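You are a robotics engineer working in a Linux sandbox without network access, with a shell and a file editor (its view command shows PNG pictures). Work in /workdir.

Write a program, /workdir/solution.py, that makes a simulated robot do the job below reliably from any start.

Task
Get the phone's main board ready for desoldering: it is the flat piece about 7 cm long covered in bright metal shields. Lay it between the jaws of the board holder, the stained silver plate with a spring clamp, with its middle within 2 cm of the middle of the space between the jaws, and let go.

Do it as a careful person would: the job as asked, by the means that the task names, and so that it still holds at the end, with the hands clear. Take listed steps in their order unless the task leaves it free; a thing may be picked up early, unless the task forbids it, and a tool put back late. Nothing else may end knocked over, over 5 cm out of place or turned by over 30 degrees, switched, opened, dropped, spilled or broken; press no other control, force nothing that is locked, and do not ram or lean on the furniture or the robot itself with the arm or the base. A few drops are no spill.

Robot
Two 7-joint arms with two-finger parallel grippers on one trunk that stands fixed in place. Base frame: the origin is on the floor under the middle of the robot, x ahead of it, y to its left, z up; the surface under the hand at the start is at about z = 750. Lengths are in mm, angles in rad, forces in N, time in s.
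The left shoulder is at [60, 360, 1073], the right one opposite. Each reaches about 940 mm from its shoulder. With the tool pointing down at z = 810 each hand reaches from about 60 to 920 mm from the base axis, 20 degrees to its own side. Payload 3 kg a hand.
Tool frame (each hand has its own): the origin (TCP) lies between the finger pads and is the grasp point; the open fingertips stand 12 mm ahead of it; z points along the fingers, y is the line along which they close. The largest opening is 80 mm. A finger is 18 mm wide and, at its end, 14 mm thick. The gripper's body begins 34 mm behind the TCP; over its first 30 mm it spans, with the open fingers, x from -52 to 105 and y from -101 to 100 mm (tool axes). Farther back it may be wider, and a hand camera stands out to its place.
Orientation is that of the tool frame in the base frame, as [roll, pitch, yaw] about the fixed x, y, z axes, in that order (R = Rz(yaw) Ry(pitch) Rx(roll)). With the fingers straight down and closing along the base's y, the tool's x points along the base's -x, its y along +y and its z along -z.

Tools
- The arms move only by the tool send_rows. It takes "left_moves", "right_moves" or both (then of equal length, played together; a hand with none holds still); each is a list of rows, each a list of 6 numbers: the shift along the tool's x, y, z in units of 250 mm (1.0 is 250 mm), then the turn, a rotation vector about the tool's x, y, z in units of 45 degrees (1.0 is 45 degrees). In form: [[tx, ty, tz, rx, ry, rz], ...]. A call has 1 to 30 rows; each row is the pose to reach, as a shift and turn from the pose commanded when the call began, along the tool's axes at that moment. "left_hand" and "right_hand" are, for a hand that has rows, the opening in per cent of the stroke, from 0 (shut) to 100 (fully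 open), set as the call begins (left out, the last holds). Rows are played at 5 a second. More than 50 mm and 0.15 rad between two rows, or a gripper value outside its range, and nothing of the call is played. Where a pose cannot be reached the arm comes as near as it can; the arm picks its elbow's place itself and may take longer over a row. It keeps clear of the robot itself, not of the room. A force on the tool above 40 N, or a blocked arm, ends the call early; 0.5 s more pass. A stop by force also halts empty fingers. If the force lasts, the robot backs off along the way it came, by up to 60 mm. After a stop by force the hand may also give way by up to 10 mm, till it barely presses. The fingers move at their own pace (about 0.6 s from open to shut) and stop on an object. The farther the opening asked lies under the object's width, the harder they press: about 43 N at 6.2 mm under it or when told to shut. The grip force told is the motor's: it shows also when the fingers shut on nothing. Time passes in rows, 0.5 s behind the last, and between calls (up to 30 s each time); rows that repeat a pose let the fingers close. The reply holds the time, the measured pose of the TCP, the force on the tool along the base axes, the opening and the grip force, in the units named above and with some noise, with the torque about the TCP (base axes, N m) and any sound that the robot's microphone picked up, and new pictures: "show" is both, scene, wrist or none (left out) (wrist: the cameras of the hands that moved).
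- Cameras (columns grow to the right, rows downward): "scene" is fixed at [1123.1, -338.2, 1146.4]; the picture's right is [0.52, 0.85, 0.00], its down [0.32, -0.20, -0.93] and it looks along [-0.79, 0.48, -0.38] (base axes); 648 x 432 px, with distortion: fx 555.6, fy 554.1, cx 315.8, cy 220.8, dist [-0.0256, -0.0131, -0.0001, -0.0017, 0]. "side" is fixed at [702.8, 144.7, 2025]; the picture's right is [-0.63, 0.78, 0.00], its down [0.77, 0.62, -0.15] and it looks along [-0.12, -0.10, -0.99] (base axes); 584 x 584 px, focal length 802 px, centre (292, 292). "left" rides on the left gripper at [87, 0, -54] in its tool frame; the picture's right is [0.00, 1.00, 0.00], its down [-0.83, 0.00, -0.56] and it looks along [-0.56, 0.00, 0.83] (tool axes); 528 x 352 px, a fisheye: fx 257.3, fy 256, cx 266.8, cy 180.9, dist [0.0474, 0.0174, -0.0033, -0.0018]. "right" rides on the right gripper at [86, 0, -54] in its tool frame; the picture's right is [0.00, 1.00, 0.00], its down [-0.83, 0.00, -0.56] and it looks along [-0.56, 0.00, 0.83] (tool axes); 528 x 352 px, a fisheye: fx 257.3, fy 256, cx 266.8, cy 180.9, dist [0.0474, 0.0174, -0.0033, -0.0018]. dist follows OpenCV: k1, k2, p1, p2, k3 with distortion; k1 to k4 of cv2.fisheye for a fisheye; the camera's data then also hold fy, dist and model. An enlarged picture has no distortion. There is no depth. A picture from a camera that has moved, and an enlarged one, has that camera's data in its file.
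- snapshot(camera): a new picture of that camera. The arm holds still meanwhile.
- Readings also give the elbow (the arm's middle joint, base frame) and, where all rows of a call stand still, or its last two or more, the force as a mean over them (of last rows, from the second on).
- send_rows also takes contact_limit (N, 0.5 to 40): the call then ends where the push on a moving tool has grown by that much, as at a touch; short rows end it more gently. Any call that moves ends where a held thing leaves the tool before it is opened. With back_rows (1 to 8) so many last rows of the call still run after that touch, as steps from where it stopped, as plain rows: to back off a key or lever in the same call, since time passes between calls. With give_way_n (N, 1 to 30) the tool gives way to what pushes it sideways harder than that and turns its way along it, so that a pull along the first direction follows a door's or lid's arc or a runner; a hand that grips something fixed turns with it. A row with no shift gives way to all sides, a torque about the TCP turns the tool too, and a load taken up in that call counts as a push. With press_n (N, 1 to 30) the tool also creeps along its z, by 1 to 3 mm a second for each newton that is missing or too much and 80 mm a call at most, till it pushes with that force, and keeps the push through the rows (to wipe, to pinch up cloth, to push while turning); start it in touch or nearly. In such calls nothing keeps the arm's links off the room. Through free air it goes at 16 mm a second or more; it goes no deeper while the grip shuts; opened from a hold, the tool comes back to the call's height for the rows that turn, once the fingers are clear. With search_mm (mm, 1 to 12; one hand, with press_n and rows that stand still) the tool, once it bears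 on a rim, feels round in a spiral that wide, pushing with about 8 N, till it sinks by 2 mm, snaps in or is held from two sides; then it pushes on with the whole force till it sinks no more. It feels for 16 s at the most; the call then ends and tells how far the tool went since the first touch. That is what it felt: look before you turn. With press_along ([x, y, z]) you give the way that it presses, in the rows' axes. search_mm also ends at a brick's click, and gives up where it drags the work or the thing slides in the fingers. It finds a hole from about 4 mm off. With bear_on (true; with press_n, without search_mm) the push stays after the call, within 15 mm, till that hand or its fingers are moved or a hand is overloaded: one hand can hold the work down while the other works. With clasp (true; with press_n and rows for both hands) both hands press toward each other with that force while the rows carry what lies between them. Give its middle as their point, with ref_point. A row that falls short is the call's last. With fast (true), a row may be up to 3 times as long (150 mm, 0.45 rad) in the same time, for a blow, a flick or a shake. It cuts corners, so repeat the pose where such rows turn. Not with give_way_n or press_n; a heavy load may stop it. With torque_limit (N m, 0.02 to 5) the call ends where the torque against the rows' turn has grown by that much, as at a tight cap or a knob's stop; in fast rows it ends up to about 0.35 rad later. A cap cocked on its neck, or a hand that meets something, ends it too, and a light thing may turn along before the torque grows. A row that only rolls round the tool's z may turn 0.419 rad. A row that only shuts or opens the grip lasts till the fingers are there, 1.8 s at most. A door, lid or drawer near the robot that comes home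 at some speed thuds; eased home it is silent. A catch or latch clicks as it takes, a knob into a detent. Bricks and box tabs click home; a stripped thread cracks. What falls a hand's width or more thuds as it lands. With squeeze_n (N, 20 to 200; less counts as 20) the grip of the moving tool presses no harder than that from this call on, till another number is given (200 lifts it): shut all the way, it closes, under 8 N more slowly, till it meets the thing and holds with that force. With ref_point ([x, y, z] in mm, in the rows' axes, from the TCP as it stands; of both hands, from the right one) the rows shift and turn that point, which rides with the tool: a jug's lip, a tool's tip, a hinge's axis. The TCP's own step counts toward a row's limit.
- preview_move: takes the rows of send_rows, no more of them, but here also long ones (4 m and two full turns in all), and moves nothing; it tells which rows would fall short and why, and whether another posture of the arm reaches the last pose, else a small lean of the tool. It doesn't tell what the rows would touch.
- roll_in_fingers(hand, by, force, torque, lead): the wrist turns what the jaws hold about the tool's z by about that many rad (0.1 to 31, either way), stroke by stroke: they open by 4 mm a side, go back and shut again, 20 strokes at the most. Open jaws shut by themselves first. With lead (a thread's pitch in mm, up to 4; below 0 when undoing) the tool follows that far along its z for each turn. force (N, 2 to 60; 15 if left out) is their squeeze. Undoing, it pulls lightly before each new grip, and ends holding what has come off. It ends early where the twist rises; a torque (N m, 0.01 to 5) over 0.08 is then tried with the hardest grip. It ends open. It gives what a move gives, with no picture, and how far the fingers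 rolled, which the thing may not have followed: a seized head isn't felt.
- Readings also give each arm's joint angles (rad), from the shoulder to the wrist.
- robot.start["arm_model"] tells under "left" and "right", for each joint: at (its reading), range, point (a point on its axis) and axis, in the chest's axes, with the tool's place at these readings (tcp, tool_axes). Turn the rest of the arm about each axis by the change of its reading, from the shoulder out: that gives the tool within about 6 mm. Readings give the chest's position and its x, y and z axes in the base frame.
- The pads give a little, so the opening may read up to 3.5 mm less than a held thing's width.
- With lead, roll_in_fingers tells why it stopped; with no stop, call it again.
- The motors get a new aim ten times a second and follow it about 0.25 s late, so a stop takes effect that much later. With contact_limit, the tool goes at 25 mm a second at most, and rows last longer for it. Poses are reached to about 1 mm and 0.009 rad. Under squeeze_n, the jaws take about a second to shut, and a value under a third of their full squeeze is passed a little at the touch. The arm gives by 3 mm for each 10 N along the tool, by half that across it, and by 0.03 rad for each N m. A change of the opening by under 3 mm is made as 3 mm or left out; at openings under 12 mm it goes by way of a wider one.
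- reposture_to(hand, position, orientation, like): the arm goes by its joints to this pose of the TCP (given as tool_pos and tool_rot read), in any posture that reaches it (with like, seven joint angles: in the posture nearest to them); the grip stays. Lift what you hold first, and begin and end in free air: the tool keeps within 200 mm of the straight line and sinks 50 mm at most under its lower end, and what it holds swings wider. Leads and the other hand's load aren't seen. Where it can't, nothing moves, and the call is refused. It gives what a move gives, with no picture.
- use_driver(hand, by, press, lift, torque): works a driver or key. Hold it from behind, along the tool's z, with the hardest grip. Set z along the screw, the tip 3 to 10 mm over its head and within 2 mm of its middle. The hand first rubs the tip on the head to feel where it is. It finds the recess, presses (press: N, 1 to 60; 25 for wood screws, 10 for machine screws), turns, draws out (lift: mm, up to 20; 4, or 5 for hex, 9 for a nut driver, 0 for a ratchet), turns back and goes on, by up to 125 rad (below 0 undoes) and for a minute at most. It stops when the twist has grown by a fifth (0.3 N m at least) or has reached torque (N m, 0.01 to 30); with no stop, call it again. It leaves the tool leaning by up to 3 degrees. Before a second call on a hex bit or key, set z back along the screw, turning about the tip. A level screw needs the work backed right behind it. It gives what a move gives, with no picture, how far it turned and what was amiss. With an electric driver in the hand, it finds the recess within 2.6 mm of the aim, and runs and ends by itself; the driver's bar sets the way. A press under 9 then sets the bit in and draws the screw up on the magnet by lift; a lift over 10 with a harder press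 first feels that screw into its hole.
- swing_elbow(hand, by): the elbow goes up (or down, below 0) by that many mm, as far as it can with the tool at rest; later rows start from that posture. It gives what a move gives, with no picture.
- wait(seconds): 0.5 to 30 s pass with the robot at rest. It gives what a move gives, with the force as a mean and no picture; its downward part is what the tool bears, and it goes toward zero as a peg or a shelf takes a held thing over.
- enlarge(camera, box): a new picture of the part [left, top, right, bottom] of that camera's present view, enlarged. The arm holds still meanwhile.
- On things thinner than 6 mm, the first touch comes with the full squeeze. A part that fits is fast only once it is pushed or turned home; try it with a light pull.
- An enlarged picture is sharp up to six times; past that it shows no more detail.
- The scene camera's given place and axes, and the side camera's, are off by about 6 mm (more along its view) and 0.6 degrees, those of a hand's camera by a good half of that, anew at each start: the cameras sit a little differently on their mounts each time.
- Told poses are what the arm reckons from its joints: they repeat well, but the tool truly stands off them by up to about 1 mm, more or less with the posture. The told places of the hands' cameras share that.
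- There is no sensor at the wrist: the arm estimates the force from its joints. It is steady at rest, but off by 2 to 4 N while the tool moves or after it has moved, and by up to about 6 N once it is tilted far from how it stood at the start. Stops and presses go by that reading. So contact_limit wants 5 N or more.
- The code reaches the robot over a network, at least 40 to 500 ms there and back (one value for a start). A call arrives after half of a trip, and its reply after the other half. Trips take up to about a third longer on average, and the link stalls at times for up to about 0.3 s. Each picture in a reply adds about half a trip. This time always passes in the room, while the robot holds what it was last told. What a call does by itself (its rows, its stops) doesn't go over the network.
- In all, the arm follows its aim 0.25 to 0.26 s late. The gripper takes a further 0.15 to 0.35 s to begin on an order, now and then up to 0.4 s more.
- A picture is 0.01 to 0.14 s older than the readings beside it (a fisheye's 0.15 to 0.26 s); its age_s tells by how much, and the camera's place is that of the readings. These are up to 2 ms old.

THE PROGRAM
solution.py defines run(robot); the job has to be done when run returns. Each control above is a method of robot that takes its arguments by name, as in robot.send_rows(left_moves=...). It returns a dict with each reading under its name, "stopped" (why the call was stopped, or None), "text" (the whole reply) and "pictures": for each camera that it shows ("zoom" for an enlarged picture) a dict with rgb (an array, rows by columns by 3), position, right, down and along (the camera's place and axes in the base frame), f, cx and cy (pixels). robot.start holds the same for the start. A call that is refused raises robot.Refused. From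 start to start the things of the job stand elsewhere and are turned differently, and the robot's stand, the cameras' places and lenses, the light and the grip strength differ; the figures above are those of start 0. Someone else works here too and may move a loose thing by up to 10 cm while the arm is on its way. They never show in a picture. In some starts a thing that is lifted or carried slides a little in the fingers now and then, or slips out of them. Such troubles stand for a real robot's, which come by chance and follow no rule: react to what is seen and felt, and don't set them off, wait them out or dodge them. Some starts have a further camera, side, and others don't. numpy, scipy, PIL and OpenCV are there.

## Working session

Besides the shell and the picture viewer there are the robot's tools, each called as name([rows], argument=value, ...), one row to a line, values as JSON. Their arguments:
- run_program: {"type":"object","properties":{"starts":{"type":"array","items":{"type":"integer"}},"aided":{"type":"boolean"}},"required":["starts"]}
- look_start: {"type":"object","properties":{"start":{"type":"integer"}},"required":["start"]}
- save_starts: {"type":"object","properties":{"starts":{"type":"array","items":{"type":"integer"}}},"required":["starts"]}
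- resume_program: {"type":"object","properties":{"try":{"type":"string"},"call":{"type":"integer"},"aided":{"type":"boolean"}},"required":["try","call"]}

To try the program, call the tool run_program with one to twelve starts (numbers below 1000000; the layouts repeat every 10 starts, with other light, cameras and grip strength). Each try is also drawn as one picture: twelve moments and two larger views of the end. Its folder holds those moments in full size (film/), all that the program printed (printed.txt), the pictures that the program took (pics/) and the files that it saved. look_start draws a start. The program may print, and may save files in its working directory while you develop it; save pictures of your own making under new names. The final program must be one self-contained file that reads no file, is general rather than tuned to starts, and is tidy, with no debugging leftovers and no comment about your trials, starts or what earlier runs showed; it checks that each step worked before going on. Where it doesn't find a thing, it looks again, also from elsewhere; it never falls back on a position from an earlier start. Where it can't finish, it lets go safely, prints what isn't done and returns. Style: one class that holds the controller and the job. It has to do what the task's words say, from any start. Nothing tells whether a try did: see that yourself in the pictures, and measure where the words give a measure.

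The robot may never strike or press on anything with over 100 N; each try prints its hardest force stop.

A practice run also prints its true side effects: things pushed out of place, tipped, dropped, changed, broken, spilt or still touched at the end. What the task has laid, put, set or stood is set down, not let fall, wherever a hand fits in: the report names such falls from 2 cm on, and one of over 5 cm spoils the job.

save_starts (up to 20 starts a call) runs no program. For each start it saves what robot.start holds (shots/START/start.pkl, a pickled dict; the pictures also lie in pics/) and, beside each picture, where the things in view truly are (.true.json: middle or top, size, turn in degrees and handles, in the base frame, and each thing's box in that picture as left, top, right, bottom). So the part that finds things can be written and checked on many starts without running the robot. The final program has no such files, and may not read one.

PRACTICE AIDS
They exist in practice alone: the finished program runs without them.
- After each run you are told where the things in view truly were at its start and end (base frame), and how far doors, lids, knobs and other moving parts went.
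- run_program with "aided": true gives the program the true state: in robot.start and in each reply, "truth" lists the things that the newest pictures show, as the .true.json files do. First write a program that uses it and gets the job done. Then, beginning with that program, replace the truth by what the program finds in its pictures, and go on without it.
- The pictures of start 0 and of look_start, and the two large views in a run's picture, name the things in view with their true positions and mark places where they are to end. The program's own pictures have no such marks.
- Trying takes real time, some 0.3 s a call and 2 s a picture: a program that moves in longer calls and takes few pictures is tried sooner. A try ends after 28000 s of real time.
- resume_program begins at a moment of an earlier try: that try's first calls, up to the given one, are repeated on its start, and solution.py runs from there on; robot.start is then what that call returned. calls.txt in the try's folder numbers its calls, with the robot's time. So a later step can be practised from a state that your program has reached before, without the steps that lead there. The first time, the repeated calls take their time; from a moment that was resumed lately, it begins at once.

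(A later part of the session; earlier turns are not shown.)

```bash
cd /workdir && cat src/c_models.py && sed -n 1,164p src/d_vision.py; cat dev.py s.sh mk.sh
```

```text
# ---------------------------------------------------------------- drawings

# A picture's channels; in the middle one, plain grey stays dark even beside the blue mat's shadows.
RED, DEEP_BLUE, BLUE = range(3)
CHANNELS = np.float32([[1, 0, 0], [-1.5, 0, 2.5], [0, 0, 1]])


def box(x, y, length, width):
    return [(x + i * length / 2, y + j * width / 2) for i, j in ((-1, -1), (1, -1), (1, 1), (-1, 1))]


def disc(x, y, radius):
    return [(x + radius * np.cos(a), y + radius * np.sin(a)) for a in np.arange(0.5, 8) * np.pi / 4]


def face(outline, z, tone, blue, contrast, reach, channel=RED, wall=0.0):
    """A flat face of a thing, its outline anticlockwise.

    tone and blue are its tones in the drawing's two channels. contrast is 1 or -1 where it is brighter or darker than its
    surroundings in the given channel, 0 where it may be either. reach is how far off its
    edges can be told from their neighbours (0: they are not used). wall is its side's height.
    """
    return dict(outline=np.array(outline, float), z=z, tones=(tone, blue), contrast=contrast,
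                reach=reach, channel=channel, wall=wall)


def drawing(faces, rim, plane, spacing):
    """A thing's faces with points along their edges; rim names two channels and the tones around it (None: any)."""
    edges = []
    for f in faces:
        if not f["reach"]:
            continue
        for a, b in zip(f["outline"], np.roll(f["outline"], -1, 0)):
            length = np.linalg.norm(b - a)
            count = max(1, int(length / spacing))
            normal = (b - a)[::-1] * (1, -1) / length
            edges += [(*(a + (b - a) * (i + 0.5) / count), f["z"], *normal, 0,
                       f["contrast"], f["reach"], f["channel"], f["wall"]) for i in range(count)]
    edges = np.array(edges)
    return dict(faces=faces, rim=rim, plane=plane, spacing=spacing, points=edges[:, :3],
                normals=edges[:, 3:6], contrast=edges[:, 6], reach=edges[:, 7],
                channel=edges[:, 8].astype(int), wall=edges[:, 9])


# The board: origin in the middle of its underside, x along it, the tabs toward -y.
BOARD_OUTLINE = [(-30.9, -13.9), (-26.7, -14), (-25, -7), (-6.4, -7.2), (-6.5, -19.1), (10.3, -19.6), (11, -7.2),
                 (19.1, -7.3), (19.2, -19.4), (25.8, -19.8), (28.2, -13.3), (26.6, -7.3), (30.9, -7.2),
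                 (30.9, 19.6), (-21.8, 19.7), (-30.9, 17.8)]
SHIELD_HOLES = (
    [disc(4.3, y, 0.5) for y in (-2.7, 2.8, 8.3)] + [disc(11, y, 0.5) for y in (0.9, 5.2)]
    + [disc(x, y, 0.5) for x in (8.2, 10.4, 12.6, 22.1, 24.35, 26.6) for y in (-1.3, 7.4)]
    + [box(x, 2.8, 1.75, 1.15) for x in (7.55, 10.35, 13.1, 22.05, 24.55, 27.05)]
    + [box(x, y, 0.75, 1.85) for x in (14.6, 17.35) for y in (-2.75, 0, 5.5, 8.25)])
BOARD = drawing([
    face(BOARD_OUTLINE, 1, 0.2, 0.15, -1, 5, BLUE, wall=1),
    face([(-29.7, -1.8), (-26, -6.2), (-3.7, -6.3), (-1.1, -3.8), (-1.1, 16.9), (-3.8, 18.9), (-25, 18.5),
          (-29.7, 14.5)], 3, 0.9, 0.9, 1, 2, wall=2),
    face([(-28.8, -1.4), (-25.6, -5.3), (-4.1, -5.4), (-2, -3.4), (-2, 16.4), (-4.1, 18), (-24.6, 17.6),
          (-28.8, 14.1)], 3, 0.25, 0.2, -1, 2, wall=-2),
    face([(-25.4, 5.5), (-21.9, -2.6), (-18.4, -2.6), (-18.4, 12.6), (-14.9, 14.4), (-14.9, 17.3), (-18.9, 14.4),
          (-25.4, 16.4), (-25.4, 12.9), (-23.9, 12.5)], 2, 0.9, 0.9, 1, 3, wall=1),
    face(box(-9.3, 4.9, 12.4, 12.4), 1, 0.55, 0.5, 1, 0),
    face(box(-9.3, 4.9, 8, 8), 1, 0.35, 0.15, -1, 0),
    face([(1.1, 13), (23.4, 13), (25.7, 15.2), (25.2, 19.1), (1.9, 19.1)], 3, 0.9, 0.9, 1, 3, wall=2),
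    face(box(15.33, 2.8, 27.75, 18.4), 3, 0.9, 0.9, 1, 3, wall=2),
    *(face(hole, 3, 0.2, 0.2, -1, 1) for hole in SHIELD_HOLES),
], {RED: None, BLUE: 0.65}, plane=2.5, spacing=1.5)

# The board lying upside down, turned over about its y axis.
BOARD_BACK = drawing([face([(-x, y) for x, y in BOARD_OUTLINE[::-1]], 3, 0.25, 0.25, -1, 5, DEEP_BLUE)],
                     {DEEP_BLUE: 0.9, BLUE: 0.65}, plane=3, spacing=1.5)

# The holder: origin on its plate midway between the jaws, x toward the sprung jaw.
HOLDER = drawing([
    face([(-28, -40.3), (76, -40.3), (79.5, -37), (79.5, 37), (76, 40.3), (-28, 40.3)], 0, 0.8, 0.8, 1, 6, wall=3),
    face(box(-31, 0, 6, 80.6), 0, 0.7, 0.7, 1, 0),
    *(face(disc(x, y, r), 0, 0.6, 0.58, -1, 0) for x, y, r in ((3, -3, 17), (-21, 28, 9), (-21, -27, 9))),
    face(box(-36.45, 0, 6.5, 73.6), 6.7, 0.8, 0.8, 0, 2),
    *(face(box(-36.35, y, 11.7, 5.7), 11.9, 0.7, 0.7, 0, 1) for y in (-0.25, 11.65)),
    *(face(disc(20.4, y, 2.3), 0, 0.15, 0.3, -1, 4) for y in (-32.9, 32.9)),
    face([(52.5, 25.3), (62.5, 26), (64.8, 28.5), (67, 26.5), (77.1, 26.9), (77.5, 39.6), (52.4, 39.5)],
         0, 0.2, 0.2, -1, 6),
], {RED: 0.15, BLUE: None}, plane=0, spacing=2.5)


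# ---------------------------------------------------------------- finding a drawing in a picture

def channels_of(picture):
    return np.clip(picture["rgb"] @ CHANNELS.T, 0, 255)


def template(model, yaw, resolution):
    """For each of its two channels: the drawing seen from above, and its mask."""
    fine, rim = 4, 5
    half = int(max(np.abs(f["outline"]).max() for f in model["faces"]) * 1.2 / resolution + rim)
    size = (2 * half + 1) * fine
    turn = pose_of(yaw=yaw)[:2, :2]
    tones, inside = np.zeros((size, size, 2), np.float32), np.zeros((size, size), np.uint8)
    for f in model["faces"]:
        corners = np.round((f["outline"] @ turn.T * fine / resolution + (size - 1) / 2) * 8).astype(np.int32)
        cv2.fillPoly(tones, [corners], f["tones"], shift=3)
        cv2.fillPoly(inside, [corners], 1, shift=3)
    around = cv2.distanceTransform(1 - inside, cv2.DIST_L2, 3) < rim * fine / resolution
    layers = []
    for i, rim_tone in enumerate(model["rim"].values()):
        tone = np.where(inside, tones[..., i], 0.4 if rim_tone is None else rim_tone)
        mask = inside if rim_tone is None else around
        tone, mask = (cv2.resize(a.astype(np.float32), (2 * half + 1,) * 2, interpolation=cv2.INTER_AREA)
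                      for a in (tone, mask))
        layers.append((cv2.GaussianBlur(tone, (0, 0), 0.7), mask))
    return layers


def search(model, picture, plane, extent, yaws, resolution, count):
    """The most likely poses of a thing lying in a plane, within extent (x, y) of the plane's origin."""
    templates = [template(model, yaw, resolution) for yaw in yaws]
    half = templates[0][0][0].shape[0] // 2
    xs, ys = (np.arange(-(int(e / resolution) + half), int(e / resolution) + half + 1) * resolution for e in extent)
    fine = np.meshgrid(*((v[:, None] + np.array([-0.25, 0.25]) * resolution).ravel() for v in (xs, ys)))
    pixels = project(picture, apply(plane, np.dstack([*fine, np.full_like(fine[0], model["plane"])])))
    view = np.dstack([sample(channels_of(picture), pixels) / 255, in_view(picture, pixels)]).astype(np.float32)
    view = cv2.GaussianBlur(cv2.resize(view, (len(xs), len(ys)), interpolation=cv2.INTER_AREA), (0, 0), 0.7)
    channels = [np.ascontiguousarray(view[..., c]) for c in model["rim"]]
    scores = []
    for layers in templates:
        score = 0
        for image, (tone, mask) in zip(channels, layers):
            weight = mask / mask.sum()
            tone = tone - (tone * weight).sum()
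            mean, square, product = (cv2.matchTemplate(a, b, cv2.TM_CCORR) for a, b in
                                     ((image, weight), (image * image, weight), (image, tone * weight)))
            score = score + product / np.sqrt((np.abs(square - mean ** 2) + 4e-4) * (tone ** 2 * weight).sum()) / 2
        scores.append(score * view[half:-half, half:-half, 3])
    scores = np.array(scores)
    grid_x, grid_y = np.meshgrid(xs[half:-half], ys[half:-half])
    poses = []
    for _ in range(count):
        turn, row, column = np.unravel_index(scores.argmax(), scores.shape)
        x, y = grid_x[row, column], grid_y[row, column]
        poses.append((float(scores[turn, row, column]), plane @ pose_of(x, y, yaw=yaws[turn])))
        near = np.hypot(grid_x - x, grid_y - y) < 20
        scores[(np.abs(wrap(np.asarray(yaws) - yaws[turn])) < 0.8)[:, None, None] & near] = -1
    return poses


def find_edges(model, picture, image, pose, reach):
    """Looks up to reach mm across each of the drawing's visible edges for that edge in the picture.

    Returns the edge points (the thing's axes), where they were seen (pixels), the picture's
    directions across them, their misses (mm) and how clear each is (0 to 1).
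    """
    points, normals = model["points"].copy(), model["normals"]
    eye = apply(np.linalg.inv(pose), picture["position"]) - points
    wall_shows = model["wall"] * (eye * normals).sum(1) / np.abs(eye[:, 2])
    dark_wall = (wall_shows > 0) & (model["wall"] > 0) & (model["contrast"] < 0)
    points[dark_wall, 2] -= model["wall"][dark_wall]
    used = (model["reach"] >= reach) & (dark_wall | (wall_shows < 0.25))
    used &= in_view(picture, project(picture, apply(pose, points)))
    points, normals, contrast, channel = points[used], normals[used], model["contrast"][used], model["channel"][used]
    if len(points) < 20:
        return None
    along = np.cross([0, 0, 1], normals)
    steps = np.linspace(-reach, reach, 25)
    profile = 0
    for side in (-0.15, 0, 0.15):
        line = (points + side * min(reach, 2) * along)[:, None] + steps[:, None] * normals[:, None]
        profile = profile + sample(image, project(picture, apply(pose, line)))[np.arange(len(points)), :, channel] / 3
    fall = profile[:, :-4] + profile[:, 1:-3] - profile[:, 3:-1] - profile[:, 4:]
    fall = np.where(contrast[:, None] == 0, np.abs(fall), fall * contrast[:, None]) / 2
    fall /= profile.mean(1, keepdims=True) + 20
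    steps = steps[2:-2]
    best = (fall * np.exp(-0.5 * (steps / reach) ** 2))[:, 1:-1].argmax(1) + 1
    before, peak, after = (fall[np.arange(len(best)), best + i] for i in (-1, 0, 1))
    miss = steps[best] + (steps[1] - steps[0]) * np.clip((after - before) / (4 * peak - 2 * (before + after) + 1e-6), -1, 1)
    clear = np.clip(peak / 0.12 - 0.25, 0, 1) * (peak >= np.maximum(before, after) * 0.97)
    seen = project(picture, apply(pose, points + miss[:, None] * normals))
    tangent = project(picture, apply(pose, points + miss[:, None] * normals + along)) - seen
    across = tangent[:, ::-1] * (1, -1) / np.linalg.norm(tangent, axis=1, keepdims=True)
    return points, seen, across, miss, clear


def fit(model, picture, guess, widest, slack_z, slack_tilt):
    """Refines a pose on edges up to widest mm off; height and tilt are held to the guess with the given slack.

    Returns the share of the edges that were found in place, and the pose.
    """
    image = channels_of(picture)
    pixel = np.linalg.norm(guess[:3, 3] - picture["position"]) / picture["f"]
    slack = np.array([20, 20, slack_z, 0.3, slack_tilt, slack_tilt])
    change = np.zeros(6)
    finest = max(0.7, 3 * pixel)
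    for reach in (max(r, finest) for r in (4, 3, 2, 2, 1, 1, 0.7, 0.7) if r <= widest):
        edges = find_edges(model, picture, cv2.GaussianBlur(image, (0, 0), max(0.6, reach / pixel / 8)),
                           guess @ pose_of(*change), reach)
        if edges is None:
            return 0.0, guess
        points, seen, across, miss, clear = edges

        def errors(c):
            off = ((project(picture, apply(guess @ pose_of(*c), points)) - seen) * across).sum(1) * pixel / (reach / 7)
            return np.r_[clear * off / (1 + off * off) ** 0.25, c / slack]

        change = least_squares(errors, change, loss="soft_l1", x_scale=[1, 1, 1, .02, .02, .02], max_nfev=12).x
    return float(np.mean(clear * (np.abs(miss) < finest / 2.5))), guess @ pose_of(*change)


def features(picture):
    """Pixel positions of the small details in an enlarged picture, and their looks."""
    grey = cv2.cvtColor(picture["rgb"], cv2.COLOR_RGB2GRAY)
    spots, looks = cv2.SIFT_create(contrastThreshold=0.02).detectAndCompute(grey, None)
    return np.array([spot.pt for spot in spots]).reshape(-1, 2), looks


def camera_pose(picture):
    pose = pose_of(*picture["position"])
    pose[:3, :3] = np.transpose([picture[axis] for axis in ("right", "down", "along")])
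    return pose


def marks_of(model, picture, pose):
    """The details on a flat thing of known pose: their places on it, and their looks."""
    pixels, looks = features(picture)
    camera = between(pose @ pose_of(z=model["plane"]), camera_pose(picture))
    rays = np.c_[(pixels - (picture["cx"], picture["cy"])) / picture["f"], np.ones(len(pixels))] @ camera[:3, :3].T
    places = camera[:3, 3] - rays * camera[2, 3] / rays[:, 2:]
    outline = model["faces"][0]["outline"].astype(np.float32)
    inside = np.array([cv2.pointPolygonTest(outline, (x, y), False) > 0 for x, y, _ in places])
    return places[inside], looks[inside]


def recognise(model, marks, picture):
    """The poses, however steep, that a flat thing may have by where its marks show in a picture."""
    pixels, looks = features(picture)
    if len(pixels) < 10:
        return []
    matches = {a.trainIdx: a.queryIdx for a, b in cv2.BFMatcher().knnMatch(marks[1], looks, k=2)
               if a.distance < 0.85 * b.distance}
    if len(matches) < 8:
        return []
    places, pixels = marks[0][list(matches.values())], pixels[list(matches)]
    agree = cv2.findHomography(places[:, :2], pixels, cv2.RANSAC, 5)[1].ravel() > 0
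    if agree.sum() < 8:
        return []
    lens = np.array([[picture["f"], 0, picture["cx"]], [0, picture["f"], picture["cy"]], [0, 0, 1]])
    _, turns, shifts, _ = cv2.solvePnPGeneric(places[agree], pixels[agree], lens, None, flags=cv2.SOLVEPNP_IPPE)
    return [camera_pose(picture) @ pose_of(*shift.ravel(), *Rotation.from_rotvec(turn.ravel()).as_euler("xyz")[::-1])
            @ pose_of(z=-model["plane"]) for turn, shift in zip(turns, shifts)
            if np.isfinite([turn, shift]).all() and 40 < shift[2, 0] < 400]


def _fmt(v):
    if isinstance(v, np.ndarray) and v.shape == (4, 4):
        r = Rotation.from_matrix(v[:3, :3]).as_euler('xyz', degrees=True)
        return f"[{v[0,3]:.1f} {v[1,3]:.1f} {v[2,3]:.1f} y{r[2]:.1f} p{r[1]:.1f} r{r[0]:.1f}]"
    if isinstance(v, np.ndarray): return str(np.round(v, 1))
    if isinstance(v, (float, np.floating)): return f"{v:.2f}"
    return str(v)

def _note(self, *what):
    extra = ''
    t = self.reply.get('truth')
    if t and what[0] in ('lag', 'seated', 'width', 'grip', 'see_board'):
        for x in t:
            if x['name'] == 'phone main board': extra += f" B{x['centre']} y{x['yaw']} t{x['tilt']} {x['foot_top_z']}"
            if x['name'] == 'holder jaw': extra += f" jaw {x['now']}"
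            if x['name'] == 'board holder': extra += f" H{x['centre']} y{x['yaw']}"
    with open('notes.txt', 'a') as f:
        print(f"{self.reply['time']:.1f} {self.hand[0]}", *map(_fmt, what), extra, file=f)
BoardSeater.note = _note
_send = BoardSeater.send
def _send2(self, poses, opening=None, **o):
    r = _send(self, poses, opening, **o)
    if r: self.note('STOP', r, self.measured(), self.reply[self.hand + '_wrist_force'], self.reply[self.hand + '_grip_width'], self.reply.get('sound'))
    return r
BoardSeater.send = _send2
import pickle
_locate = locate
_last = [None]
def locate(model, picture, guess, *a):
    r = _last[0] = _locate(model, picture, guess, *a)
    if picture is not None:
        with open('locate.pkl', 'ab') as f:
            pickle.dump(('BOARD' if model is BOARD else 'HOLDER' if model is HOLDER else 'BACK', {k: v for k, v in picture.items() if k != 'rgb'}, cv2.imencode('.png', picture['rgb'])[1], guess, a, r), f)
    return r
def _wrap(name, after):
    old = getattr(BoardSeater, name)
    def new(self, *a, **k):
        r = None
        try:
            r = old(self, *a, **k)
            return r
        finally:
            after(self, r, *a)
    new.__name__ = name
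    setattr(BoardSeater, name, new)
_wrap('see_board', lambda s, r, g, side, *a: s.note('see_board', side is BOARD, *_last[0]))
_wrap('see_holder', lambda s, r, *a: s.note('see_holder', *_last[0]))
_wrap('see_grip', lambda s, r, *a: s.note('grip', _last[0][0], between(s.measured(), _last[0][1])))
_wrap('choose_rest', lambda s, r, *a: s.note('rest', s.rest))
_wrap('check_both', lambda s, r: s.note('both', between(s.holder, s.board), s.front_edge()))
_wrap('choose_way', lambda s, r, *a: (s.note('costs []', s.board), s.note('way', [w is r for w in WAYS].index(True))))
_wrap('gauge', lambda s, r: s.note('sight', s.sight_error.get(s.hand)))
_wrap('close_on', lambda s, r, *a: s.note('width', s.width(), s.measured()))
_wrap('nudge', lambda s, r, *a: s.note('lag', between(s.aim[s.hand], s.measured())))
_wrap('turn_over', lambda s, r: s.note('FAIL-not TURNED OVER'))
_wrap('seated', lambda s, r: r and s.note('seated', between(s.holder, s.board)))
def _works(self, step):
    try: step()
    except (RuntimeError, self.robot.Refused) as e:
        self.note("FAIL", step.__name__, str(e)[:60]); return False
    return True
BoardSeater.works = _works
_wrap('step_into_room', lambda s, r: s.note('FAIL-not step', r))
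_wrap('take_deeper', lambda s, r: s.note('FAIL-not deeper'))
_wrap('lift', lambda s, r: s.note('FAIL-not lift', r, s.grip))
#!/bin/bash
# compact story of a run
grep -E "${2:-DROP|FAIL|width|costs| way [0-9]|seated|its limit|left the tool}" /workdir/runs/$1/notes.txt | grep -v "FAIL attempt dropped" | sed -E 's/ H\[.*//; s/ jaw.*//; s/\.[0-9]+//g; s/ +/ /g; s/FAIL attempt //; s/a finger has come down on something/HIGH/; s/the fingers have not closed on the board.s edges/MISS/; s/stopped in //; s/\((left|right) hand\): //; s/the held thing left the tool.*/LEFT/; s/^[0-9]+ [lr] (way|HIGH|MISS|width)/\1/; s/(width [0-9]+) \[[^]]*\].*/\1/; s/costs \[[^]]*\] //; s/^([0-9]+) [lr] /\1 /; s/STOP.*its limit/LIMIT/' | awk '{ if ($0 ~ /^(way|HIGH|MISS|width)/) printf " %s", $0; else printf "\n%s", $0 } END {print ""}' | sed -E 's/ +/ /g' | cut -c1-${3:-110}
#!/bin/bash
cd /workdir; cat src/*.py $@ > solution.py; python -m py_compile solution.py
```

```bash
cd /workdir && ./s.sh 036_start42 | head -90; echo; ./s.sh 036_start41 | head -40
```

```text
28 [607 -193 752 y0 p0 r-0] way 0 width 38
46 FAIL-not lift True [-2 -0 -12 y0 p-0 r-1] 
86 [607 -148 753 y-39 p0 r-0] way 0 width 18 MISS 
112 [608 -146 752 y-39 p0 r-0] way 4 width 60
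132 FAIL-not lift False [11 3 -12 y90 p0 r-0] 
137 STOP row 19 LEFT
137 row 19 LEFT
146 [617 -162 752 y80 p-0 r-0] way 0 width 24
177 STOP row 21 LEFT
177 FAIL-not deeper 
177 row 21 LEFT
184 [616 -150 752 y53 p-0 r-0] way 4 width 60
204 FAIL-not lift False [6 2 -12 y89 p-0 r0] 
224 [611 -148 752 y140 p-0 r-0] way 0 width 37
253 STOP row 12 LEFT
253 FAIL-not deeper 
253 row 12 LEFT
261 [603 -146 752 y54 p-0 r-0] way 0 width 24
292 STOP row 20 LEFT
292 FAIL-not deeper 
292 row 20 LEFT
299 [611 -146 753 y53 p-0 r-0] way 4 width 61
318 FAIL-not lift False [11 0 -12 y91 p-0 r0] 
320 STOP row 5 LEFT
320 row 5 LEFT
328 [627 -138 752 y138 p-0 r-0] way 0 
341 STOP row 3 LEFT width 24
363 STOP row 21 LEFT
363 FAIL-not deeper 
363 row 21 LEFT
370 [614 -149 752 y53 p-0 r-0] way 4 width 60
389 FAIL-not lift False [8 -0 -12 y89 p-0 r0] 
410 [611 -149 752 y140 p-0 r-0] way 0 
423 STOP row 3 LEFT width 24
443 STOP row 21 LEFT
443 FAIL-not deeper 
443 row 21 LEFT
450 [612 -146 753 y50 p-0 r-0] way 4 width 60
470 FAIL-not lift False [8 -0 -12 y90 p-0 r0] 
490 [611 -148 752 y139 p-0 r-0] way 0 width 38
507 STOP row 5 LEFT
507 FAIL-not deeper 
507 row 5 LEFT
515 [612 -147 752 y140 p-0 r-0] way 0 width 38
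531 STOP row 2 LEFT
531 FAIL-not deeper 
531 row 2 LEFT
538 [615 -143 753 y142 p-0 r-0] way 0 width 38
554 STOP row 2 LEFT
554 FAIL-not deeper 
554 row 2 LEFT
561 [619 -138 752 y143 p-0 r-0] way 0 width 24
595 STOP row 20 LEFT
595 FAIL-not deeper 
595 row 20 LEFT
602 [614 -150 752 y53 p-0 r-0] way 4 width 60
622 FAIL-not lift False [8 -0 -12 y90 p-1 r0] 
642 [611 -148 752 y140 p-0 r-0] way 0 width 38
686 FAIL-not deeper 
688 FAIL-not lift False [2 0 -12 y-179 p-0 r-1] 
706 [607 -150 752 y141 p-0 r-0] way 0 width 38
722 STOP row 2 LEFT
722 FAIL-not deeper 
722 row 2 LEFT
729 [610 -146 753 y142 p-0 r-0] way 0 width 38
745 STOP row 2 LEFT
745 FAIL-not deeper 
745 row 2 LEFT
752 [613 -142 752 y143 p-0 r-0] way 0 width 38
797 FAIL-not deeper 
799 FAIL-not lift False [-4 0 -9 y-178 p1 r-0] 
816 [600 -145 752 y140 p-0 r-0] way 0 width 38
833 STOP row 2 LEFT
833 FAIL-not deeper 
833 row 2 LEFT
840 [603 -140 753 y141 p-0 r-0] way 0 width 38
857 STOP row 12 LEFT
857 FAIL-not deeper 
857 row 12 LEFT
864 [616 -145 752 y90 p-0 r-0] way 0 
878 STOP row 3 LEFT width 24
897 STOP row 22 LEFT
897 FAIL-not deeper 
897 row 22 LEFT
904 [612 -148 753 y50 p-0 r-0] way 4 width 60
924 FAIL-not lift False [9 -0 -12 y90 p0 r0] 
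944 [612 -148 752 y140 p-0 r-0] way 0 width 38
961 STOP row 2 LEFT
961 FAIL-not deeper 


25 [585 -280 753 y0 p-0 r-0] way 0 width 24
56 STOP row 22 LEFT
56 FAIL-not deeper 
56 row 22 LEFT
62 [538 -247 752 y-70 p0 r-0] way 4 width 61
80 FAIL-not lift False [-9 -2 -13 y-89 p-0 r-0] 
97 [529 -254 752 y-40 p-0 r-0] way 0 width 38
113 STOP row 5 LEFT
113 FAIL-not deeper 
113 row 5 LEFT
119 [530 -253 753 y-41 p0 r-0] way 0 width 38
158 FAIL-not deeper 
160 FAIL-not lift False [-2 0 -13 y1 p-0 r0] 
174 [542 -254 752 y-39 p-0 r-0] way 0 width 38
214 FAIL-not deeper 
216 FAIL-not lift True [-3 1 -10 y1 p-0 r-0] 
243 seated [0 -4 7 y0 p0 r0] B[551, 164, 773] y-65 t1 [772, 775]
```

```bash
cd /workdir && head -75 runs/036_start42/notes.txt | sed -E 's/ jaw.*//' | cut -c1-190; ls runs/036_start42 | head
```

```text
3.8 l see_holder 0.83 [545.7 266.4 760.8 y25.6 p0.1 r0.1] 
10.0 r see_board True 0.82 [605.8 -194.4 755.6 y0.2 p-0.0 r-0.2]  B[607.0, -195.0, 754.0] y-90.0 t0 [753.0, 756.0]
10.0 r rest [ 605.7 -149.6  753. ] 
14.6 r see_board True 0.82 [607.0 -193.8 754.8 y0.1 p0.2 r-0.4]  B[607.0, -195.0, 754.0] y-90.0 t0 [753.0, 756.0]
23.6 r STOP stopped in row 22 (right hand): the force on the tool changed by as much as was asked; the commanded pose now lies on the row's line, as far along as the tool got [609.4 -194.0 7
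28.1 r see_board True 0.81 [607.1 -193.9 755.0 y0.1 p0.1 r-0.4]  B[607.0, -195.0, 754.0] y-90.0 t0 [753.0, 756.0]
28.1 r see_board True 0.81 [607.1 -193.9 752.8 y0.1 p0.1 r-0.4]  B[607.0, -195.0, 754.0] y-90.0 t0 [753.0, 756.0]
28.1 r sight [0.  0.  2.2] 
28.1 r costs [] [607.1 -193.9 752.8 y0.1 p0.1 r-0.4] 
28.1 r way 0 
36.3 r STOP stopped in row 11 (right hand): the force on the tool changed by as much as was asked; the commanded pose now lies on the row's line, as far along as the tool got [610.0 -193.6 7
44.0 r grip 0.74 [-3.1 1.7 -12.8 y0.8 p-0.6 r-1.4]  B[607.0, -194.0, 755.0] y-89.0 t1 [753.0, 757.0]
44.0 r width 38.10 [610.1 -193.7 765.3 y0.0 p0.1 r0.3]  B[607.0, -194.0, 755.0] y-89.0 t1 [753.0, 757.0]
46.7 r grip 0.81 [-2.9 -0.0 -12.8 y0.8 p-0.1 r-1.4]  B[606.0, -193.0, 796.0] y-89.0 t1 [795.0, 798.0]
46.7 r FAIL-not lift True [-2.9 -0.0 -12.8 y0.8 p-0.1 r-1.4] 
56.2 r STOP stopped in row 16 (right hand): the force on the tool changed by as much as was asked; the commanded pose now lies on the row's line, as far along as the tool got [605.1 -149.8 7
61.0 r see_board True 0.83 [602.4 -147.9 752.4 y-39.9 p0.4 r-0.3]  B[602.0, -147.0, 754.0] y-130.0 t0 [753.0, 756.0]
74.3 l see_board True 0.80 [607.2 -147.9 748.1 y-39.9 p0.4 r0.1]  B[602.0, -147.0, 754.0] y-130.0 t0 [753.0, 756.0]
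81.9 l STOP stopped in row 15 (left hand): the force on the tool changed by as much as was asked; the commanded pose now lies on the row's line, as far along as the tool got [608.7 -149.6 76
86.4 l see_board True 0.83 [607.3 -148.0 748.3 y-39.9 p0.5 r-0.1]  B[603.0, -147.0, 754.0] y-130.0 t0 [753.0, 756.0]
86.4 l see_board True 0.83 [607.2 -148.0 753.0 y-39.9 p0.5 r-0.2]  B[603.0, -147.0, 754.0] y-130.0 t0 [753.0, 756.0]
86.4 l sight [ 0.   0.  -4.7] 
86.4 l costs [] [607.2 -148.0 753.0 y-39.9 p0.5 r-0.2] 
86.4 l way 0 
94.3 l STOP stopped in row 11 (left hand): the force on the tool changed by as much as was asked; the commanded pose now lies on the row's line, as far along as the tool got [609.3 -149.4 76
104.5 l grip 0.74 [-2.6 -0.3 -14.8 y0.6 p0.4 r-1.0]  B[603.0, -147.0, 754.0] y-129.0 t0 [753.0, 756.0]
104.5 l width 18.50 [609.5 -149.5 767.4 y-39.3 p0.0 r1.1]  B[603.0, -147.0, 754.0] y-129.0 t0 [753.0, 756.0]
104.5 l FAIL attempt the fingers have not closed on the board's edges 
109.8 l see_board True 0.81 [608.5 -146.3 753.0 y-39.1 p0.4 r-0.1]  B[604.0, -146.0, 754.0] y-129.0 t0 [753.0, 756.0]
112.1 l see_board True 0.82 [608.6 -146.2 752.9 y-39.0 p0.4 r-0.2]  B[604.0, -146.0, 754.0] y-129.0 t0 [753.0, 756.0]
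112.1 l costs [] [608.6 -146.2 752.9 y-39.0 p0.4 r-0.2] 
112.1 l way 4 
122.0 l STOP stopped in row 11 (left hand): the force on the tool changed by as much as was asked; the commanded pose now lies on the row's line, as far along as the tool got [612.1 -141.7 7
129.6 l grip 0.78 [11.1 2.8 -12.2 y89.8 p0.4 r-0.7]  B[608.0, -148.0, 755.0] y-129.0 t1 [753.0, 757.0]
129.6 l width 60.70 [612.1 -141.9 765.2 y-128.8 p0.3 r-0.0]  B[608.0, -148.0, 755.0] y-129.0 t1 [753.0, 757.0]
132.3 l grip 0.76 [11.3 3.0 -12.4 y90.0 p0.6 r-0.2]  B[607.0, -148.0, 796.0] y-129.0 t1 [794.0, 797.0]
132.3 l FAIL-not lift False [11.3 3.0 -12.4 y90.0 p0.6 r-0.2] 
137.3 l STOP stopped in row 19 (left hand): the held thing left the tool; the commanded pose is now the measured one [608.5 -147.3 806.0 y-11.9 p0.0 r0.1] [2.1, -0.3, -1.0] 54.80 None 
137.3 l FAIL attempt stopped in row 19 (left hand): the held thing left the tool; 
141.3 l see_board True 0.69 [619.5 -157.6 752.7 y80.1 p0.2 r0.2]  B[616.0, -159.0, 754.0] y-10.0 t0 [753.0, 756.0]
146.3 l see_board True 0.86 [617.8 -162.9 752.9 y80.3 p-0.6 r-0.4]  B[616.0, -159.0, 754.0] y-10.0 t0 [753.0, 756.0]
146.3 l costs [] [617.8 -162.9 752.9 y80.3 p-0.6 r-0.4] 
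146.3 l way 0 
153.6 l STOP stopped in row 10 (left hand): the force on the tool changed by as much as was asked; the commanded pose now lies on the row's line, as far along as the tool got [618.5 -160.6 7
163.4 l grip 0.74 [3.4 9.3 -13.9 y179.9 p-0.4 r-0.3]  B[625.0, -161.0, 754.0] y-10.0 t0 [753.0, 756.0]
163.4 l width 24.40 [618.1 -160.2 766.4 y-99.8 p0.0 r-0.3]  B[625.0, -161.0, 754.0] y-10.0 t0 [753.0, 756.0]
170.3 l STOP stopped in row 10 (left hand): the force on the tool changed by as much as was asked; the commanded pose now lies on the row's line, as far along as the tool got [605.2 -149.1 7
177.6 l STOP stopped in row 21 (left hand): the held thing left the tool; the commanded pose is now the measured one [605.1 -149.9 770.6 y-126.0 p-4.7 r0.1] [2.7, -0.2, 0.3] 14.80 None 
177.6 l FAIL-not deeper 
177.6 l FAIL attempt stopped in row 21 (left hand): the held thing left the tool; 
181.9 l see_board True 0.89 [616.6 -150.1 753.4 y53.2 p-0.6 r-0.2]  B[616.0, -146.0, 754.0] y-37.0 t0 [753.0, 756.0]
184.2 l see_board True 0.88 [616.5 -150.2 752.8 y53.1 p-0.5 r-0.3]  B[616.0, -146.0, 754.0] y-37.0 t0 [753.0, 756.0]
184.2 l costs [] [616.5 -150.2 752.8 y53.1 p-0.5 r-0.3] 
184.2 l way 4 
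193.8 l STOP stopped in row 10 (left hand): the force on the tool changed by as much as was asked; the commanded pose now lies on the row's line, as far along as the tool got [612.0 -146.7 7
201.5 l grip 0.71 [6.4 2.5 -12.3 y89.7 p-0.3 r0.1]  B[614.0, -148.0, 755.0] y-37.0 t0 [754.0, 757.0]
201.5 l width 60.70 [612.2 -146.6 765.5 y-37.1 p-0.2 r-0.2]  B[614.0, -148.0, 755.0] y-37.0 t0 [754.0, 757.0]
204.2 l grip 0.74 [6.7 2.4 -12.3 y89.9 p-0.2 r0.8]  B[614.0, -148.0, 795.0] y-37.0 t0 [794.0, 797.0]
204.2 l FAIL-not lift False [6.7 2.4 -12.3 y89.9 p-0.2 r0.8] 
214.8 l STOP stopped in row 14 (left hand): the force on the tool changed by as much as was asked; the commanded pose now lies on the row's line, as far along as the tool got [605.7 -149.5 7
219.4 l see_board True 0.89 [607.7 -144.1 752.7 y140.1 p-0.2 r0.1]  B[607.0, -148.0, 754.0] y50.0 t0 [753.0, 756.0]
224.3 l see_board True 0.82 [611.4 -148.4 752.9 y140.1 p-0.5 r-0.5]  B[607.0, -148.0, 754.0] y50.0 t0 [753.0, 756.0]
224.3 l costs [] [611.4 -148.4 752.9 y140.1 p-0.5 r-0.5] 
224.3 l way 0 
231.2 l STOP stopped in row 8 (left hand): the force on the tool changed by as much as was asked; the commanded pose now lies on the row's line, as far along as the tool got [608.8 -147.0 76
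239.1 l grip 0.72 [3.5 2.3 -12.6 y180.0 p-0.4 r-3.8]  B[608.0, -146.0, 755.0] y50.0 t3 [753.0, 758.0]
239.1 l width 37.70 [609.1 -146.5 766.0 y-39.7 p0.0 r-0.8]  B[608.0, -146.0, 755.0] y50.0 t3 [753.0, 758.0]
247.8 l STOP stopped in row 11 (left hand): the force on the tool changed by as much as was asked; the commanded pose now lies on the row's line, as far along as the tool got [606.2 -149.7 7
253.3 l STOP stopped in row 12 (left hand): the held thing left the tool; the commanded pose is now the measured one [600.9 -157.3 770.0 y-126.2 p45.4 r0.0] [4.9, -2.8, 1.2] 30.70 None 
253.3 l FAIL-not deeper 
253.3 l FAIL attempt stopped in row 12 (left hand): the held thing left the tool; 
257.5 l see_board True 0.95 [604.2 -145.6 750.5 y54.5 p-0.0 r0.2]  B[605.0, -143.0, 754.0] y-36.0 t0 [753.0, 756.0]
261.4 l see_board True 0.88 [603.5 -146.6 752.9 y54.5 p-0.5 r-0.2]  B[605.0, -143.0, 754.0] y-36.0 t0 [753.0, 756.0]
261.4 l costs [] [603.5 -146.6 752.9 y54.5 p-0.5 r-0.2] 
261.4 l way 0 
calls.txt
film
film.png
locate.pkl
notes.txt
pics
printed.txt
solution.py
```

```bash
cd /workdir && ./s.sh 036_start42 | tail -42; head -120 runs/036_start42/calls.txt | tail -70 | cut -c1-200
```

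```text
878 STOP row 3 LEFT width 24
897 STOP row 22 LEFT
897 FAIL-not deeper 
897 row 22 LEFT
904 [612 -148 753 y50 p-0 r-0] way 4 width 60
924 FAIL-not lift False [9 -0 -12 y90 p0 r0] 
944 [612 -148 752 y140 p-0 r-0] way 0 width 38
961 STOP row 2 LEFT
961 FAIL-not deeper 
961 row 2 LEFT
967 [616 -144 753 y142 p-0 r-0] way 0 width 24
997 STOP row 5 LEFT
997 FAIL-not deeper 
997 row 5 LEFT
1004 [606 -148 752 y54 p-0 r-0] way 4 width 60
1024 FAIL-not lift False [9 0 -12 y89 p0 r0] 
1044 [612 -148 752 y139 p-0 r-0] way 0 width 24
1079 STOP row 21 LEFT
1079 FAIL-not deeper 
1079 row 21 LEFT
1086 [615 -148 752 y53 p-0 r-0] way 4 width 61
1106 FAIL-not lift False [8 -0 -12 y89 p0 r0] 
1109 STOP row 10 LEFT
1109 row 10 LEFT
1118 [614 -161 752 y100 p-0 r-0] way 0 width 38
1134 STOP row 2 LEFT
1134 FAIL-not deeper 
1134 row 2 LEFT
1141 [621 -160 752 y101 p-0 r-0] way 0 width 24
1173 STOP row 21 LEFT
1173 FAIL-not deeper 
1173 row 21 LEFT
1180 [613 -149 753 y53 p-0 r-0] way 4 width 60
1199 FAIL-not lift False [10 -0 -12 y90 p-0 r0] 
1219 [612 -147 752 y139 p-0 r-0] way 0 width 38
1238 STOP row 12 LEFT
1238 FAIL-not deeper 
1238 row 12 LEFT
1244 [619 -142 753 y90 p-0 r-0] way 0 width 38
1288 FAIL-not deeper 
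1290 FAIL-not lift True [1 0 -9 y-178 p5 r-0] 
1322 seated [-0 7 7 y-179 p-0 r0] B[540, 272, 773] y116 t1 [772, 775]
51 95.6 s send_rows
52 96.9 s send_rows
53 99.5 s send_rows
54 102.0 s send_rows
55 104.5 s send_rows
56 104.8 s enlarge
57 107.5 s send_rows
58 109.8 s send_rows
59 110.0 s enlarge
60 112.1 s send_rows
61 112.3 s enlarge
62 116.7 s send_rows
63 119.0 s send_rows
64 122.0 s send_rows
65 123.3 s send_rows
66 124.6 s send_rows
67 127.1 s send_rows
68 129.6 s send_rows
69 129.8 s enlarge
70 132.3 s send_rows
71 132.6 s enlarge
72 137.3 s send_rows
73 139.8 s send_rows
74 141.3 s send_rows
75 141.5 s enlarge
76 146.3 s send_rows
77 146.5 s enlarge
78 148.6 s send_rows
79 150.7 s send_rows
80 153.6 s send_rows
81 155.0 s send_rows
82 156.3 s send_rows
83 158.6 s send_rows
84 160.9 s send_rows
85 163.4 s send_rows
86 163.7 s enlarge
87 166.4 s send_rows
88 167.5 s send_rows
89 170.3 s send_rows
90 171.6 s send_rows
91 172.9 s send_rows
92 177.6 s send_rows
93 179.8 s send_rows
94 181.9 s send_rows
95 182.1 s enlarge
96 184.2 s send_rows
97 184.4 s enlarge
98 188.8 s send_rows
99 191.1 s send_rows
100 193.8 s send_rows
101 195.1 s send_rows
102 196.4 s send_rows
103 199.0 s send_rows
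104 201.5 s send_rows
105 201.7 s enlarge
106 204.2 s send_rows
107 204.5 s enlarge
108 208.8 s send_rows
109 211.1 s send_rows
110 214.8 s send_rows
111 217.1 s send_rows
112 219.4 s send_rows
113 219.7 s enlarge
114 224.3 s send_rows
115 224.6 s enlarge
116 226.7 s send_rows
117 228.8 s send_rows
118 231.2 s send_rows
119 232.5 s send_rows
120 233.8 s send_rows
```

```bash
cd /workdir && grep -E "STOP.*as far along|width" runs/036_start42/notes.txt | sed -E 's/ jaw.*//; s/stopped in //; s/\((left|right) hand\).*tool got//' | cut -c1-150 | head -70
```

```text
23.6 r STOP row 22  [609.4 -194.0 767.7 y0.0 p-0.1 r0.1] [-0.2, 0.5, 0.2] 0.00 None 
36.3 r STOP row 11  [610.0 -193.6 765.3 y-0.0 p0.1 r0.3] [-2.2, -0.4, 1.3] 59.60 None 
44.0 r width 38.10 [610.1 -193.7 765.3 y0.0 p0.1 r0.3]  B[607.0, -194.0, 755.0] y-89.0 t1 [753.0, 757.0]
56.2 r STOP row 16  [605.1 -149.8 765.1 y-40.9 p0.3 r0.0] [-0.8, 1.0, 0.8] 38.10 None 
81.9 l STOP row 15  [608.7 -149.6 767.9 y-40.0 p0.0 r-0.3] [3.0, -1.5, 3.1] 0.00 None 
94.3 l STOP row 11  [609.3 -149.4 765.7 y-40.2 p0.0 r0.6] [1.7, -1.1, -0.2] 59.20 None 
104.5 l width 18.50 [609.5 -149.5 767.4 y-39.3 p0.0 r1.1]  B[603.0, -147.0, 754.0] y-129.0 t0 [753.0, 756.0]
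122.0 l STOP row 11  [612.1 -141.7 765.2 y-128.8 p0.3 r-0.0] [1.9, -0.7, -0.1] 72.20 None 
129.6 l width 60.70 [612.1 -141.9 765.2 y-128.8 p0.3 r-0.0]  B[608.0, -148.0, 755.0] y-129.0 t1 [753.0, 757.0]
153.6 l STOP row 10  [618.5 -160.6 765.6 y-99.8 p-0.1 r-0.4] [2.6, 0.0, 2.0] 58.80 None 
163.4 l width 24.40 [618.1 -160.2 766.4 y-99.8 p0.0 r-0.3]  B[625.0, -161.0, 754.0] y-10.0 t0 [753.0, 756.0]
170.3 l STOP row 10  [605.2 -149.1 766.2 y-125.8 p0.1 r-0.2] [1.9, -0.9, 0.7] 24.40 None 
193.8 l STOP row 10  [612.0 -146.7 765.4 y-37.1 p0.2 r0.1] [2.1, -1.6, 0.8] 72.20 None 
201.5 l width 60.70 [612.2 -146.6 765.5 y-37.1 p-0.2 r-0.2]  B[614.0, -148.0, 755.0] y-37.0 t0 [754.0, 757.0]
214.8 l STOP row 14  [605.7 -149.5 765.4 y49.9 p-0.1 r-0.2] [4.1, 0.0, 0.3] 60.70 None 
231.2 l STOP row 8  [608.8 -147.0 765.9 y-39.7 p0.0 r-0.8] [1.8, -0.2, 2.3] 58.80 None 
239.1 l width 37.70 [609.1 -146.5 766.0 y-39.7 p0.0 r-0.8]  B[608.0, -146.0, 755.0] y50.0 t3 [753.0, 758.0]
247.8 l STOP row 11  [606.2 -149.7 766.3 y-126.0 p-0.1 r-0.1] [2.5, -0.6, 0.8] 37.70 None 
268.9 l STOP row 11  [604.9 -145.0 765.5 y-125.6 p0.0 r-0.3] [2.7, -0.1, 1.9] 58.80 None 
279.1 l width 24.80 [605.3 -145.0 766.6 y-125.2 p-0.1 r-0.9]  B[611.0, -147.0, 755.0] y-35.0 t1 [753.0, 757.0]
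285.3 l STOP row 11  [605.6 -148.8 766.2 y-126.0 p-0.0 r-0.2] [1.4, -1.2, 1.1] 24.80 None 
308.4 l STOP row 10  [606.6 -143.1 765.1 y-36.9 p0.1 r-0.0] [0.1, -2.5, 2.5] 72.20 None 
315.8 l width 61.00 [606.6 -143.1 765.1 y-36.4 p0.0 r0.0]  B[612.0, -147.0, 755.0] y-35.0 t0 [753.0, 757.0]
335.0 l STOP row 9  [625.1 -137.0 765.7 y-40.8 p0.0 r-0.7] [0.2, 0.7, 1.2] 59.20 None 
346.6 l width 24.40 [624.8 -138.0 766.2 y-40.8 p0.1 r0.0]  B[628.0, -132.0, 754.0] y49.0 t0 [753.0, 756.0]
355.6 l STOP row 12  [605.6 -148.7 766.4 y-125.8 p-0.1 r-0.1] [3.3, 0.6, 0.5] 24.40 None 
379.7 l STOP row 10  [609.6 -146.2 765.2 y-36.7 p0.1 r0.0] [3.5, -0.3, 1.9] 72.20 None 
387.1 l width 60.70 [609.6 -146.3 765.3 y-36.7 p-0.4 r-0.0]  B[613.0, -149.0, 755.0] y-37.0 t0 [753.0, 756.0]
400.4 l STOP row 15  [605.4 -150.0 765.2 y50.3 p0.0 r0.0] [2.1, 0.9, -0.9] 60.70 None 
416.9 l STOP row 9  [608.8 -147.4 766.1 y-40.0 p0.0 r-0.8] [2.2, -1.4, 0.9] 58.80 None 
427.9 l width 24.40 [608.6 -147.2 766.7 y-40.0 p0.0 r-0.8]  B[612.0, -142.0, 754.0] y50.0 t0 [753.0, 756.0]
436.6 l STOP row 11  [605.9 -149.3 766.4 y-125.8 p0.0 r0.1] [2.6, 0.5, 1.5] 24.40 None 
460.3 l STOP row 10  [607.6 -143.3 765.3 y-39.1 p0.0 r-0.1] [2.2, -2.0, 2.3] 72.20 None 
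468.0 l width 60.70 [607.6 -143.5 765.3 y-39.1 p0.0 r-0.1]  B[611.0, -147.0, 755.0] y-39.0 t1 [753.0, 756.0]
481.2 l STOP row 14  [605.9 -149.8 765.3 y49.8 p-0.2 r-0.1] [2.8, -1.6, 0.8] 60.70 None 
498.0 l STOP row 8  [609.9 -146.8 765.8 y-40.4 p0.3 r-0.8] [0.7, -0.7, 3.6] 58.80 None 
505.6 l width 38.10 [609.9 -146.9 765.9 y-40.3 p0.2 r-0.6]  B[609.0, -146.0, 755.0] y51.0 t2 [753.0, 758.0]
521.8 l STOP row 8  [610.9 -146.5 765.8 y-39.6 p0.1 r-0.5] [2.3, -0.8, 0.3] 59.20 None 
529.5 l width 38.10 [610.9 -146.6 765.8 y-39.6 p0.1 r-0.6]  B[609.0, -145.0, 755.0] y51.0 t1 [753.0, 757.0]
545.4 l STOP row 11  [613.4 -142.7 765.5 y-37.7 p0.0 r-0.4] [1.9, -0.3, 2.6] 59.20 None 
552.8 l width 38.10 [613.8 -142.1 765.7 y-37.7 p-0.1 r-0.4]  B[612.0, -141.0, 755.0] y53.0 t2 [753.0, 757.0]
568.4 l STOP row 11  [617.2 -136.8 765.6 y-36.6 p-0.1 r-0.6] [1.7, -0.8, 1.4] 59.20 None 
579.0 l width 24.40 [617.3 -136.7 766.4 y-36.5 p-0.2 r-0.3]  B[621.0, -132.0, 754.0] y53.0 t0 [753.0, 756.0]
588.1 l STOP row 11  [606.3 -149.7 766.4 y-126.1 p-0.1 r-0.3] [2.7, -0.5, 1.9] 24.40 None 
611.7 l STOP row 9  [609.1 -147.1 765.2 y-37.1 p0.0 r-0.1] [1.6, -0.4, 2.4] 72.20 None 
619.4 l width 60.70 [609.2 -147.3 765.2 y-37.0 p0.0 r-0.0]  B[613.0, -150.0, 755.0] y-37.0 t1 [753.0, 757.0]
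632.8 l STOP row 15  [605.7 -149.2 765.2 y50.0 p-0.3 r0.0] [2.5, -0.2, 0.7] 60.70 None 
649.3 l STOP row 8  [610.3 -146.8 765.9 y-39.9 p-0.1 r-0.8] [1.4, -1.0, 0.7] 58.80 None 
656.8 l width 38.10 [610.4 -146.8 765.9 y-39.9 p-0.1 r-0.8]  B[609.0, -146.0, 755.0] y50.0 t0 [754.0, 757.0]
665.9 l STOP row 12  [605.7 -149.0 765.4 y-126.4 p-0.1 r0.0] [5.1, 0.0, 1.2] 38.10 None 
699.3 l STOP row 15  [605.7 -150.5 765.3 y-40.2 p0.0 r-0.1] [2.2, 1.1, 1.7] 38.10 None 
713.6 l STOP row 10  [605.1 -148.2 765.7 y-38.1 p-0.1 r-0.5] [2.8, -1.3, 2.1] 59.20 None 
721.2 l width 38.10 [605.1 -148.2 765.9 y-38.1 p-0.1 r-0.5]  B[604.0, -147.0, 755.0] y53.0 t1 [753.0, 757.0]
736.3 l STOP row 10  [607.8 -144.7 765.6 y-37.6 p-0.2 r-0.4] [3.0, -0.5, 0.4] 59.20 None 
743.9 l width 38.10 [607.9 -144.7 765.8 y-37.7 p0.3 r-0.6]  B[607.0, -144.0, 755.0] y53.0 t1 [753.0, 757.0]
759.8 l STOP row 11  [611.6 -140.9 765.3 y-36.5 p0.0 r-0.3] [2.8, -1.0, 0.8] 59.20 None 
767.5 l width 38.10 [611.6 -140.9 765.3 y-36.5 p0.0 r-0.3]  B[610.0, -140.0, 755.0] y55.0 t1 [754.0, 757.0]
776.7 l STOP row 13  [605.7 -149.0 765.1 y-126.3 p-0.2 r-0.0] [1.2, -1.0, 0.4] 38.10 None 
809.6 l STOP row 14  [605.7 -149.8 765.1 y-41.4 p0.0 r-0.1] [0.9, -0.5, -0.5] 37.70 None 
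824.0 l STOP row 10  [598.8 -143.9 765.6 y-39.9 p0.0 r-0.5] [1.7, -1.4, 0.0] 58.80 None 
831.6 l width 38.10 [598.8 -144.0 765.6 y-39.9 p0.0 r-0.5]  B[597.0, -143.0, 755.0] y51.0 t1 [753.0, 757.0]
846.7 l STOP row 9  [601.8 -138.0 765.5 y-39.0 p0.0 r-0.5] [2.0, -0.3, 0.7] 59.20 None 
854.1 l width 38.10 [601.8 -138.0 765.5 y-38.9 p0.0 r-0.5]  B[601.0, -137.0, 755.0] y51.0 t0 [754.0, 757.0]
871.4 l STOP row 10  [616.5 -142.7 765.5 y-89.3 p0.0 r-0.6] [1.8, -0.1, 0.9] 59.20 None 
883.0 l width 24.40 [616.8 -142.5 766.7 y-89.3 p-0.1 r-0.4]  B[623.0, -141.0, 755.0] y0.0 t0 [753.0, 756.0]
890.4 l STOP row 10  [606.0 -149.2 766.5 y-125.9 p0.2 r0.1] [1.5, -0.9, 1.7] 24.40 None 
913.9 l STOP row 10  [607.2 -144.4 765.3 y-39.7 p0.0 r0.0] [2.6, 0.6, 1.8] 72.20 None 
921.6 l width 60.70 [607.2 -144.5 765.4 y-39.7 p0.0 r0.0]  B[611.0, -148.0, 755.0] y-40.0 t0 [753.0, 756.0]
935.1 l STOP row 14  [606.4 -150.4 765.4 y49.4 p0.0 r0.1] [2.0, -0.8, 1.2] 60.70 None 
952.1 l STOP row 10  [610.3 -146.6 765.6 y-39.6 p-0.2 r-0.5] [1.9, 0.5, 0.1] 58.80 None 
```

```bash
cd /workdir && cat xr.py x13.py h.sh ed.py; sed -n 38,52p runs/036_start42/calls.txt; ls shots | head -60 | tr '\n' ' '
```

```text
def run(robot):
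    now = robot.start
    first = pickle.load(open('/workdir/shots/%d/start.pkl' % START, 'rb'))
    s = BoardSeater(robot)
    robot.start = first
    s.holder = pose_of(*GOALXY, 765, np.radians(26)); s.lane = s.holder[:2, 3]; s.holder_seen = True
    s.make_room = lambda: None
    s.work()


def run(robot):
    s = BoardSeater(robot)
    s.make_room(); s.hand = 'right'; s.find_board()
    for i in range(8):
        def one():
            s.find_board()
            if s.side is not BOARD: s.change_hand('right'); s.turn_over(); return
            s.change_hand('left' if i >= 4 and s.from_rest() < 30 else 'right')
            s.pick()
            s.note('HOLD', i, s.reply[s.hand + '_grasp_force'], s.grip)
            s.take_deeper()
            s.lift()
            base = s.crosswise(*s.rest[:2], CARRY_Z)
            for k in range(2):
                s.move(shifted(base, (30, 30, 0)), shifted(base, (-30, -30, 0)), shifted(base, (30, 30, 0)), base, step=45)
                s.see_grip()
            s.set_down()
            s.note('HOLD done')
        if not s.works(one): s.works(s.recover)
#!/bin/bash
grep -E "HOLD|grip|left the tool \(|STOP.*left the|FAIL" /workdir/runs/$1/notes.txt | sed -E 's/ B\[.*//; s/ H\[.*//; s/^([0-9]+)\.[0-9] [rl] /\1 /; s/grip 0\.[0-9]+ \[([-0-9.]+) [-0-9.]+ ([-0-9.]+) y[-0-9.]+ p([-0-9]+).*/(\1,\2,\3)/; s/STOP.*row ([0-9]+).*left the tool[^[]*\[[-0-9.]+ [-0-9.]+ ([0-9]+).*/DROP row \1 z\2/; s/^[0-9]+ \(/(/; s/\[.*//' | grep -v "FAIL one stopped" | awk '/HOLD [0-9]/{printf "\n"} {printf "%s ", $0} END{print ""}' | cut -c1-${2:-170}
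class Ed:
    def __init__(s, path='src/e_job.py'): s.path = path; s.s = open(path).read()
    def rep(s, a, b, new):
        i = s.s.index(a); j = s.s.index(b, i) if b else len(s.s)
        s.s = s.s[:i] + new + s.s[j:]
    def sub(s, a, b):
        assert a in s.s, a
        s.s = s.s.replace(a, b)
    def save(s): open(s.path, 'w').write(s.s)
38 74.3 s send_rows
39 74.6 s enlarge
40 76.7 s send_rows
41 78.2 s send_rows
42 81.9 s send_rows
43 83.2 s send_rows
44 84.5 s send_rows
45 86.4 s send_rows
46 86.6 s enlarge
47 87.2 s enlarge
48 89.1 s send_rows
49 91.2 s send_rows
50 94.3 s send_rows
51 95.6 s send_rows
52 96.9 s send_rows
0 1 10 11 12 13 14 15 16 17 18 19 2 3 33 4 5 6 7 8 9 
```

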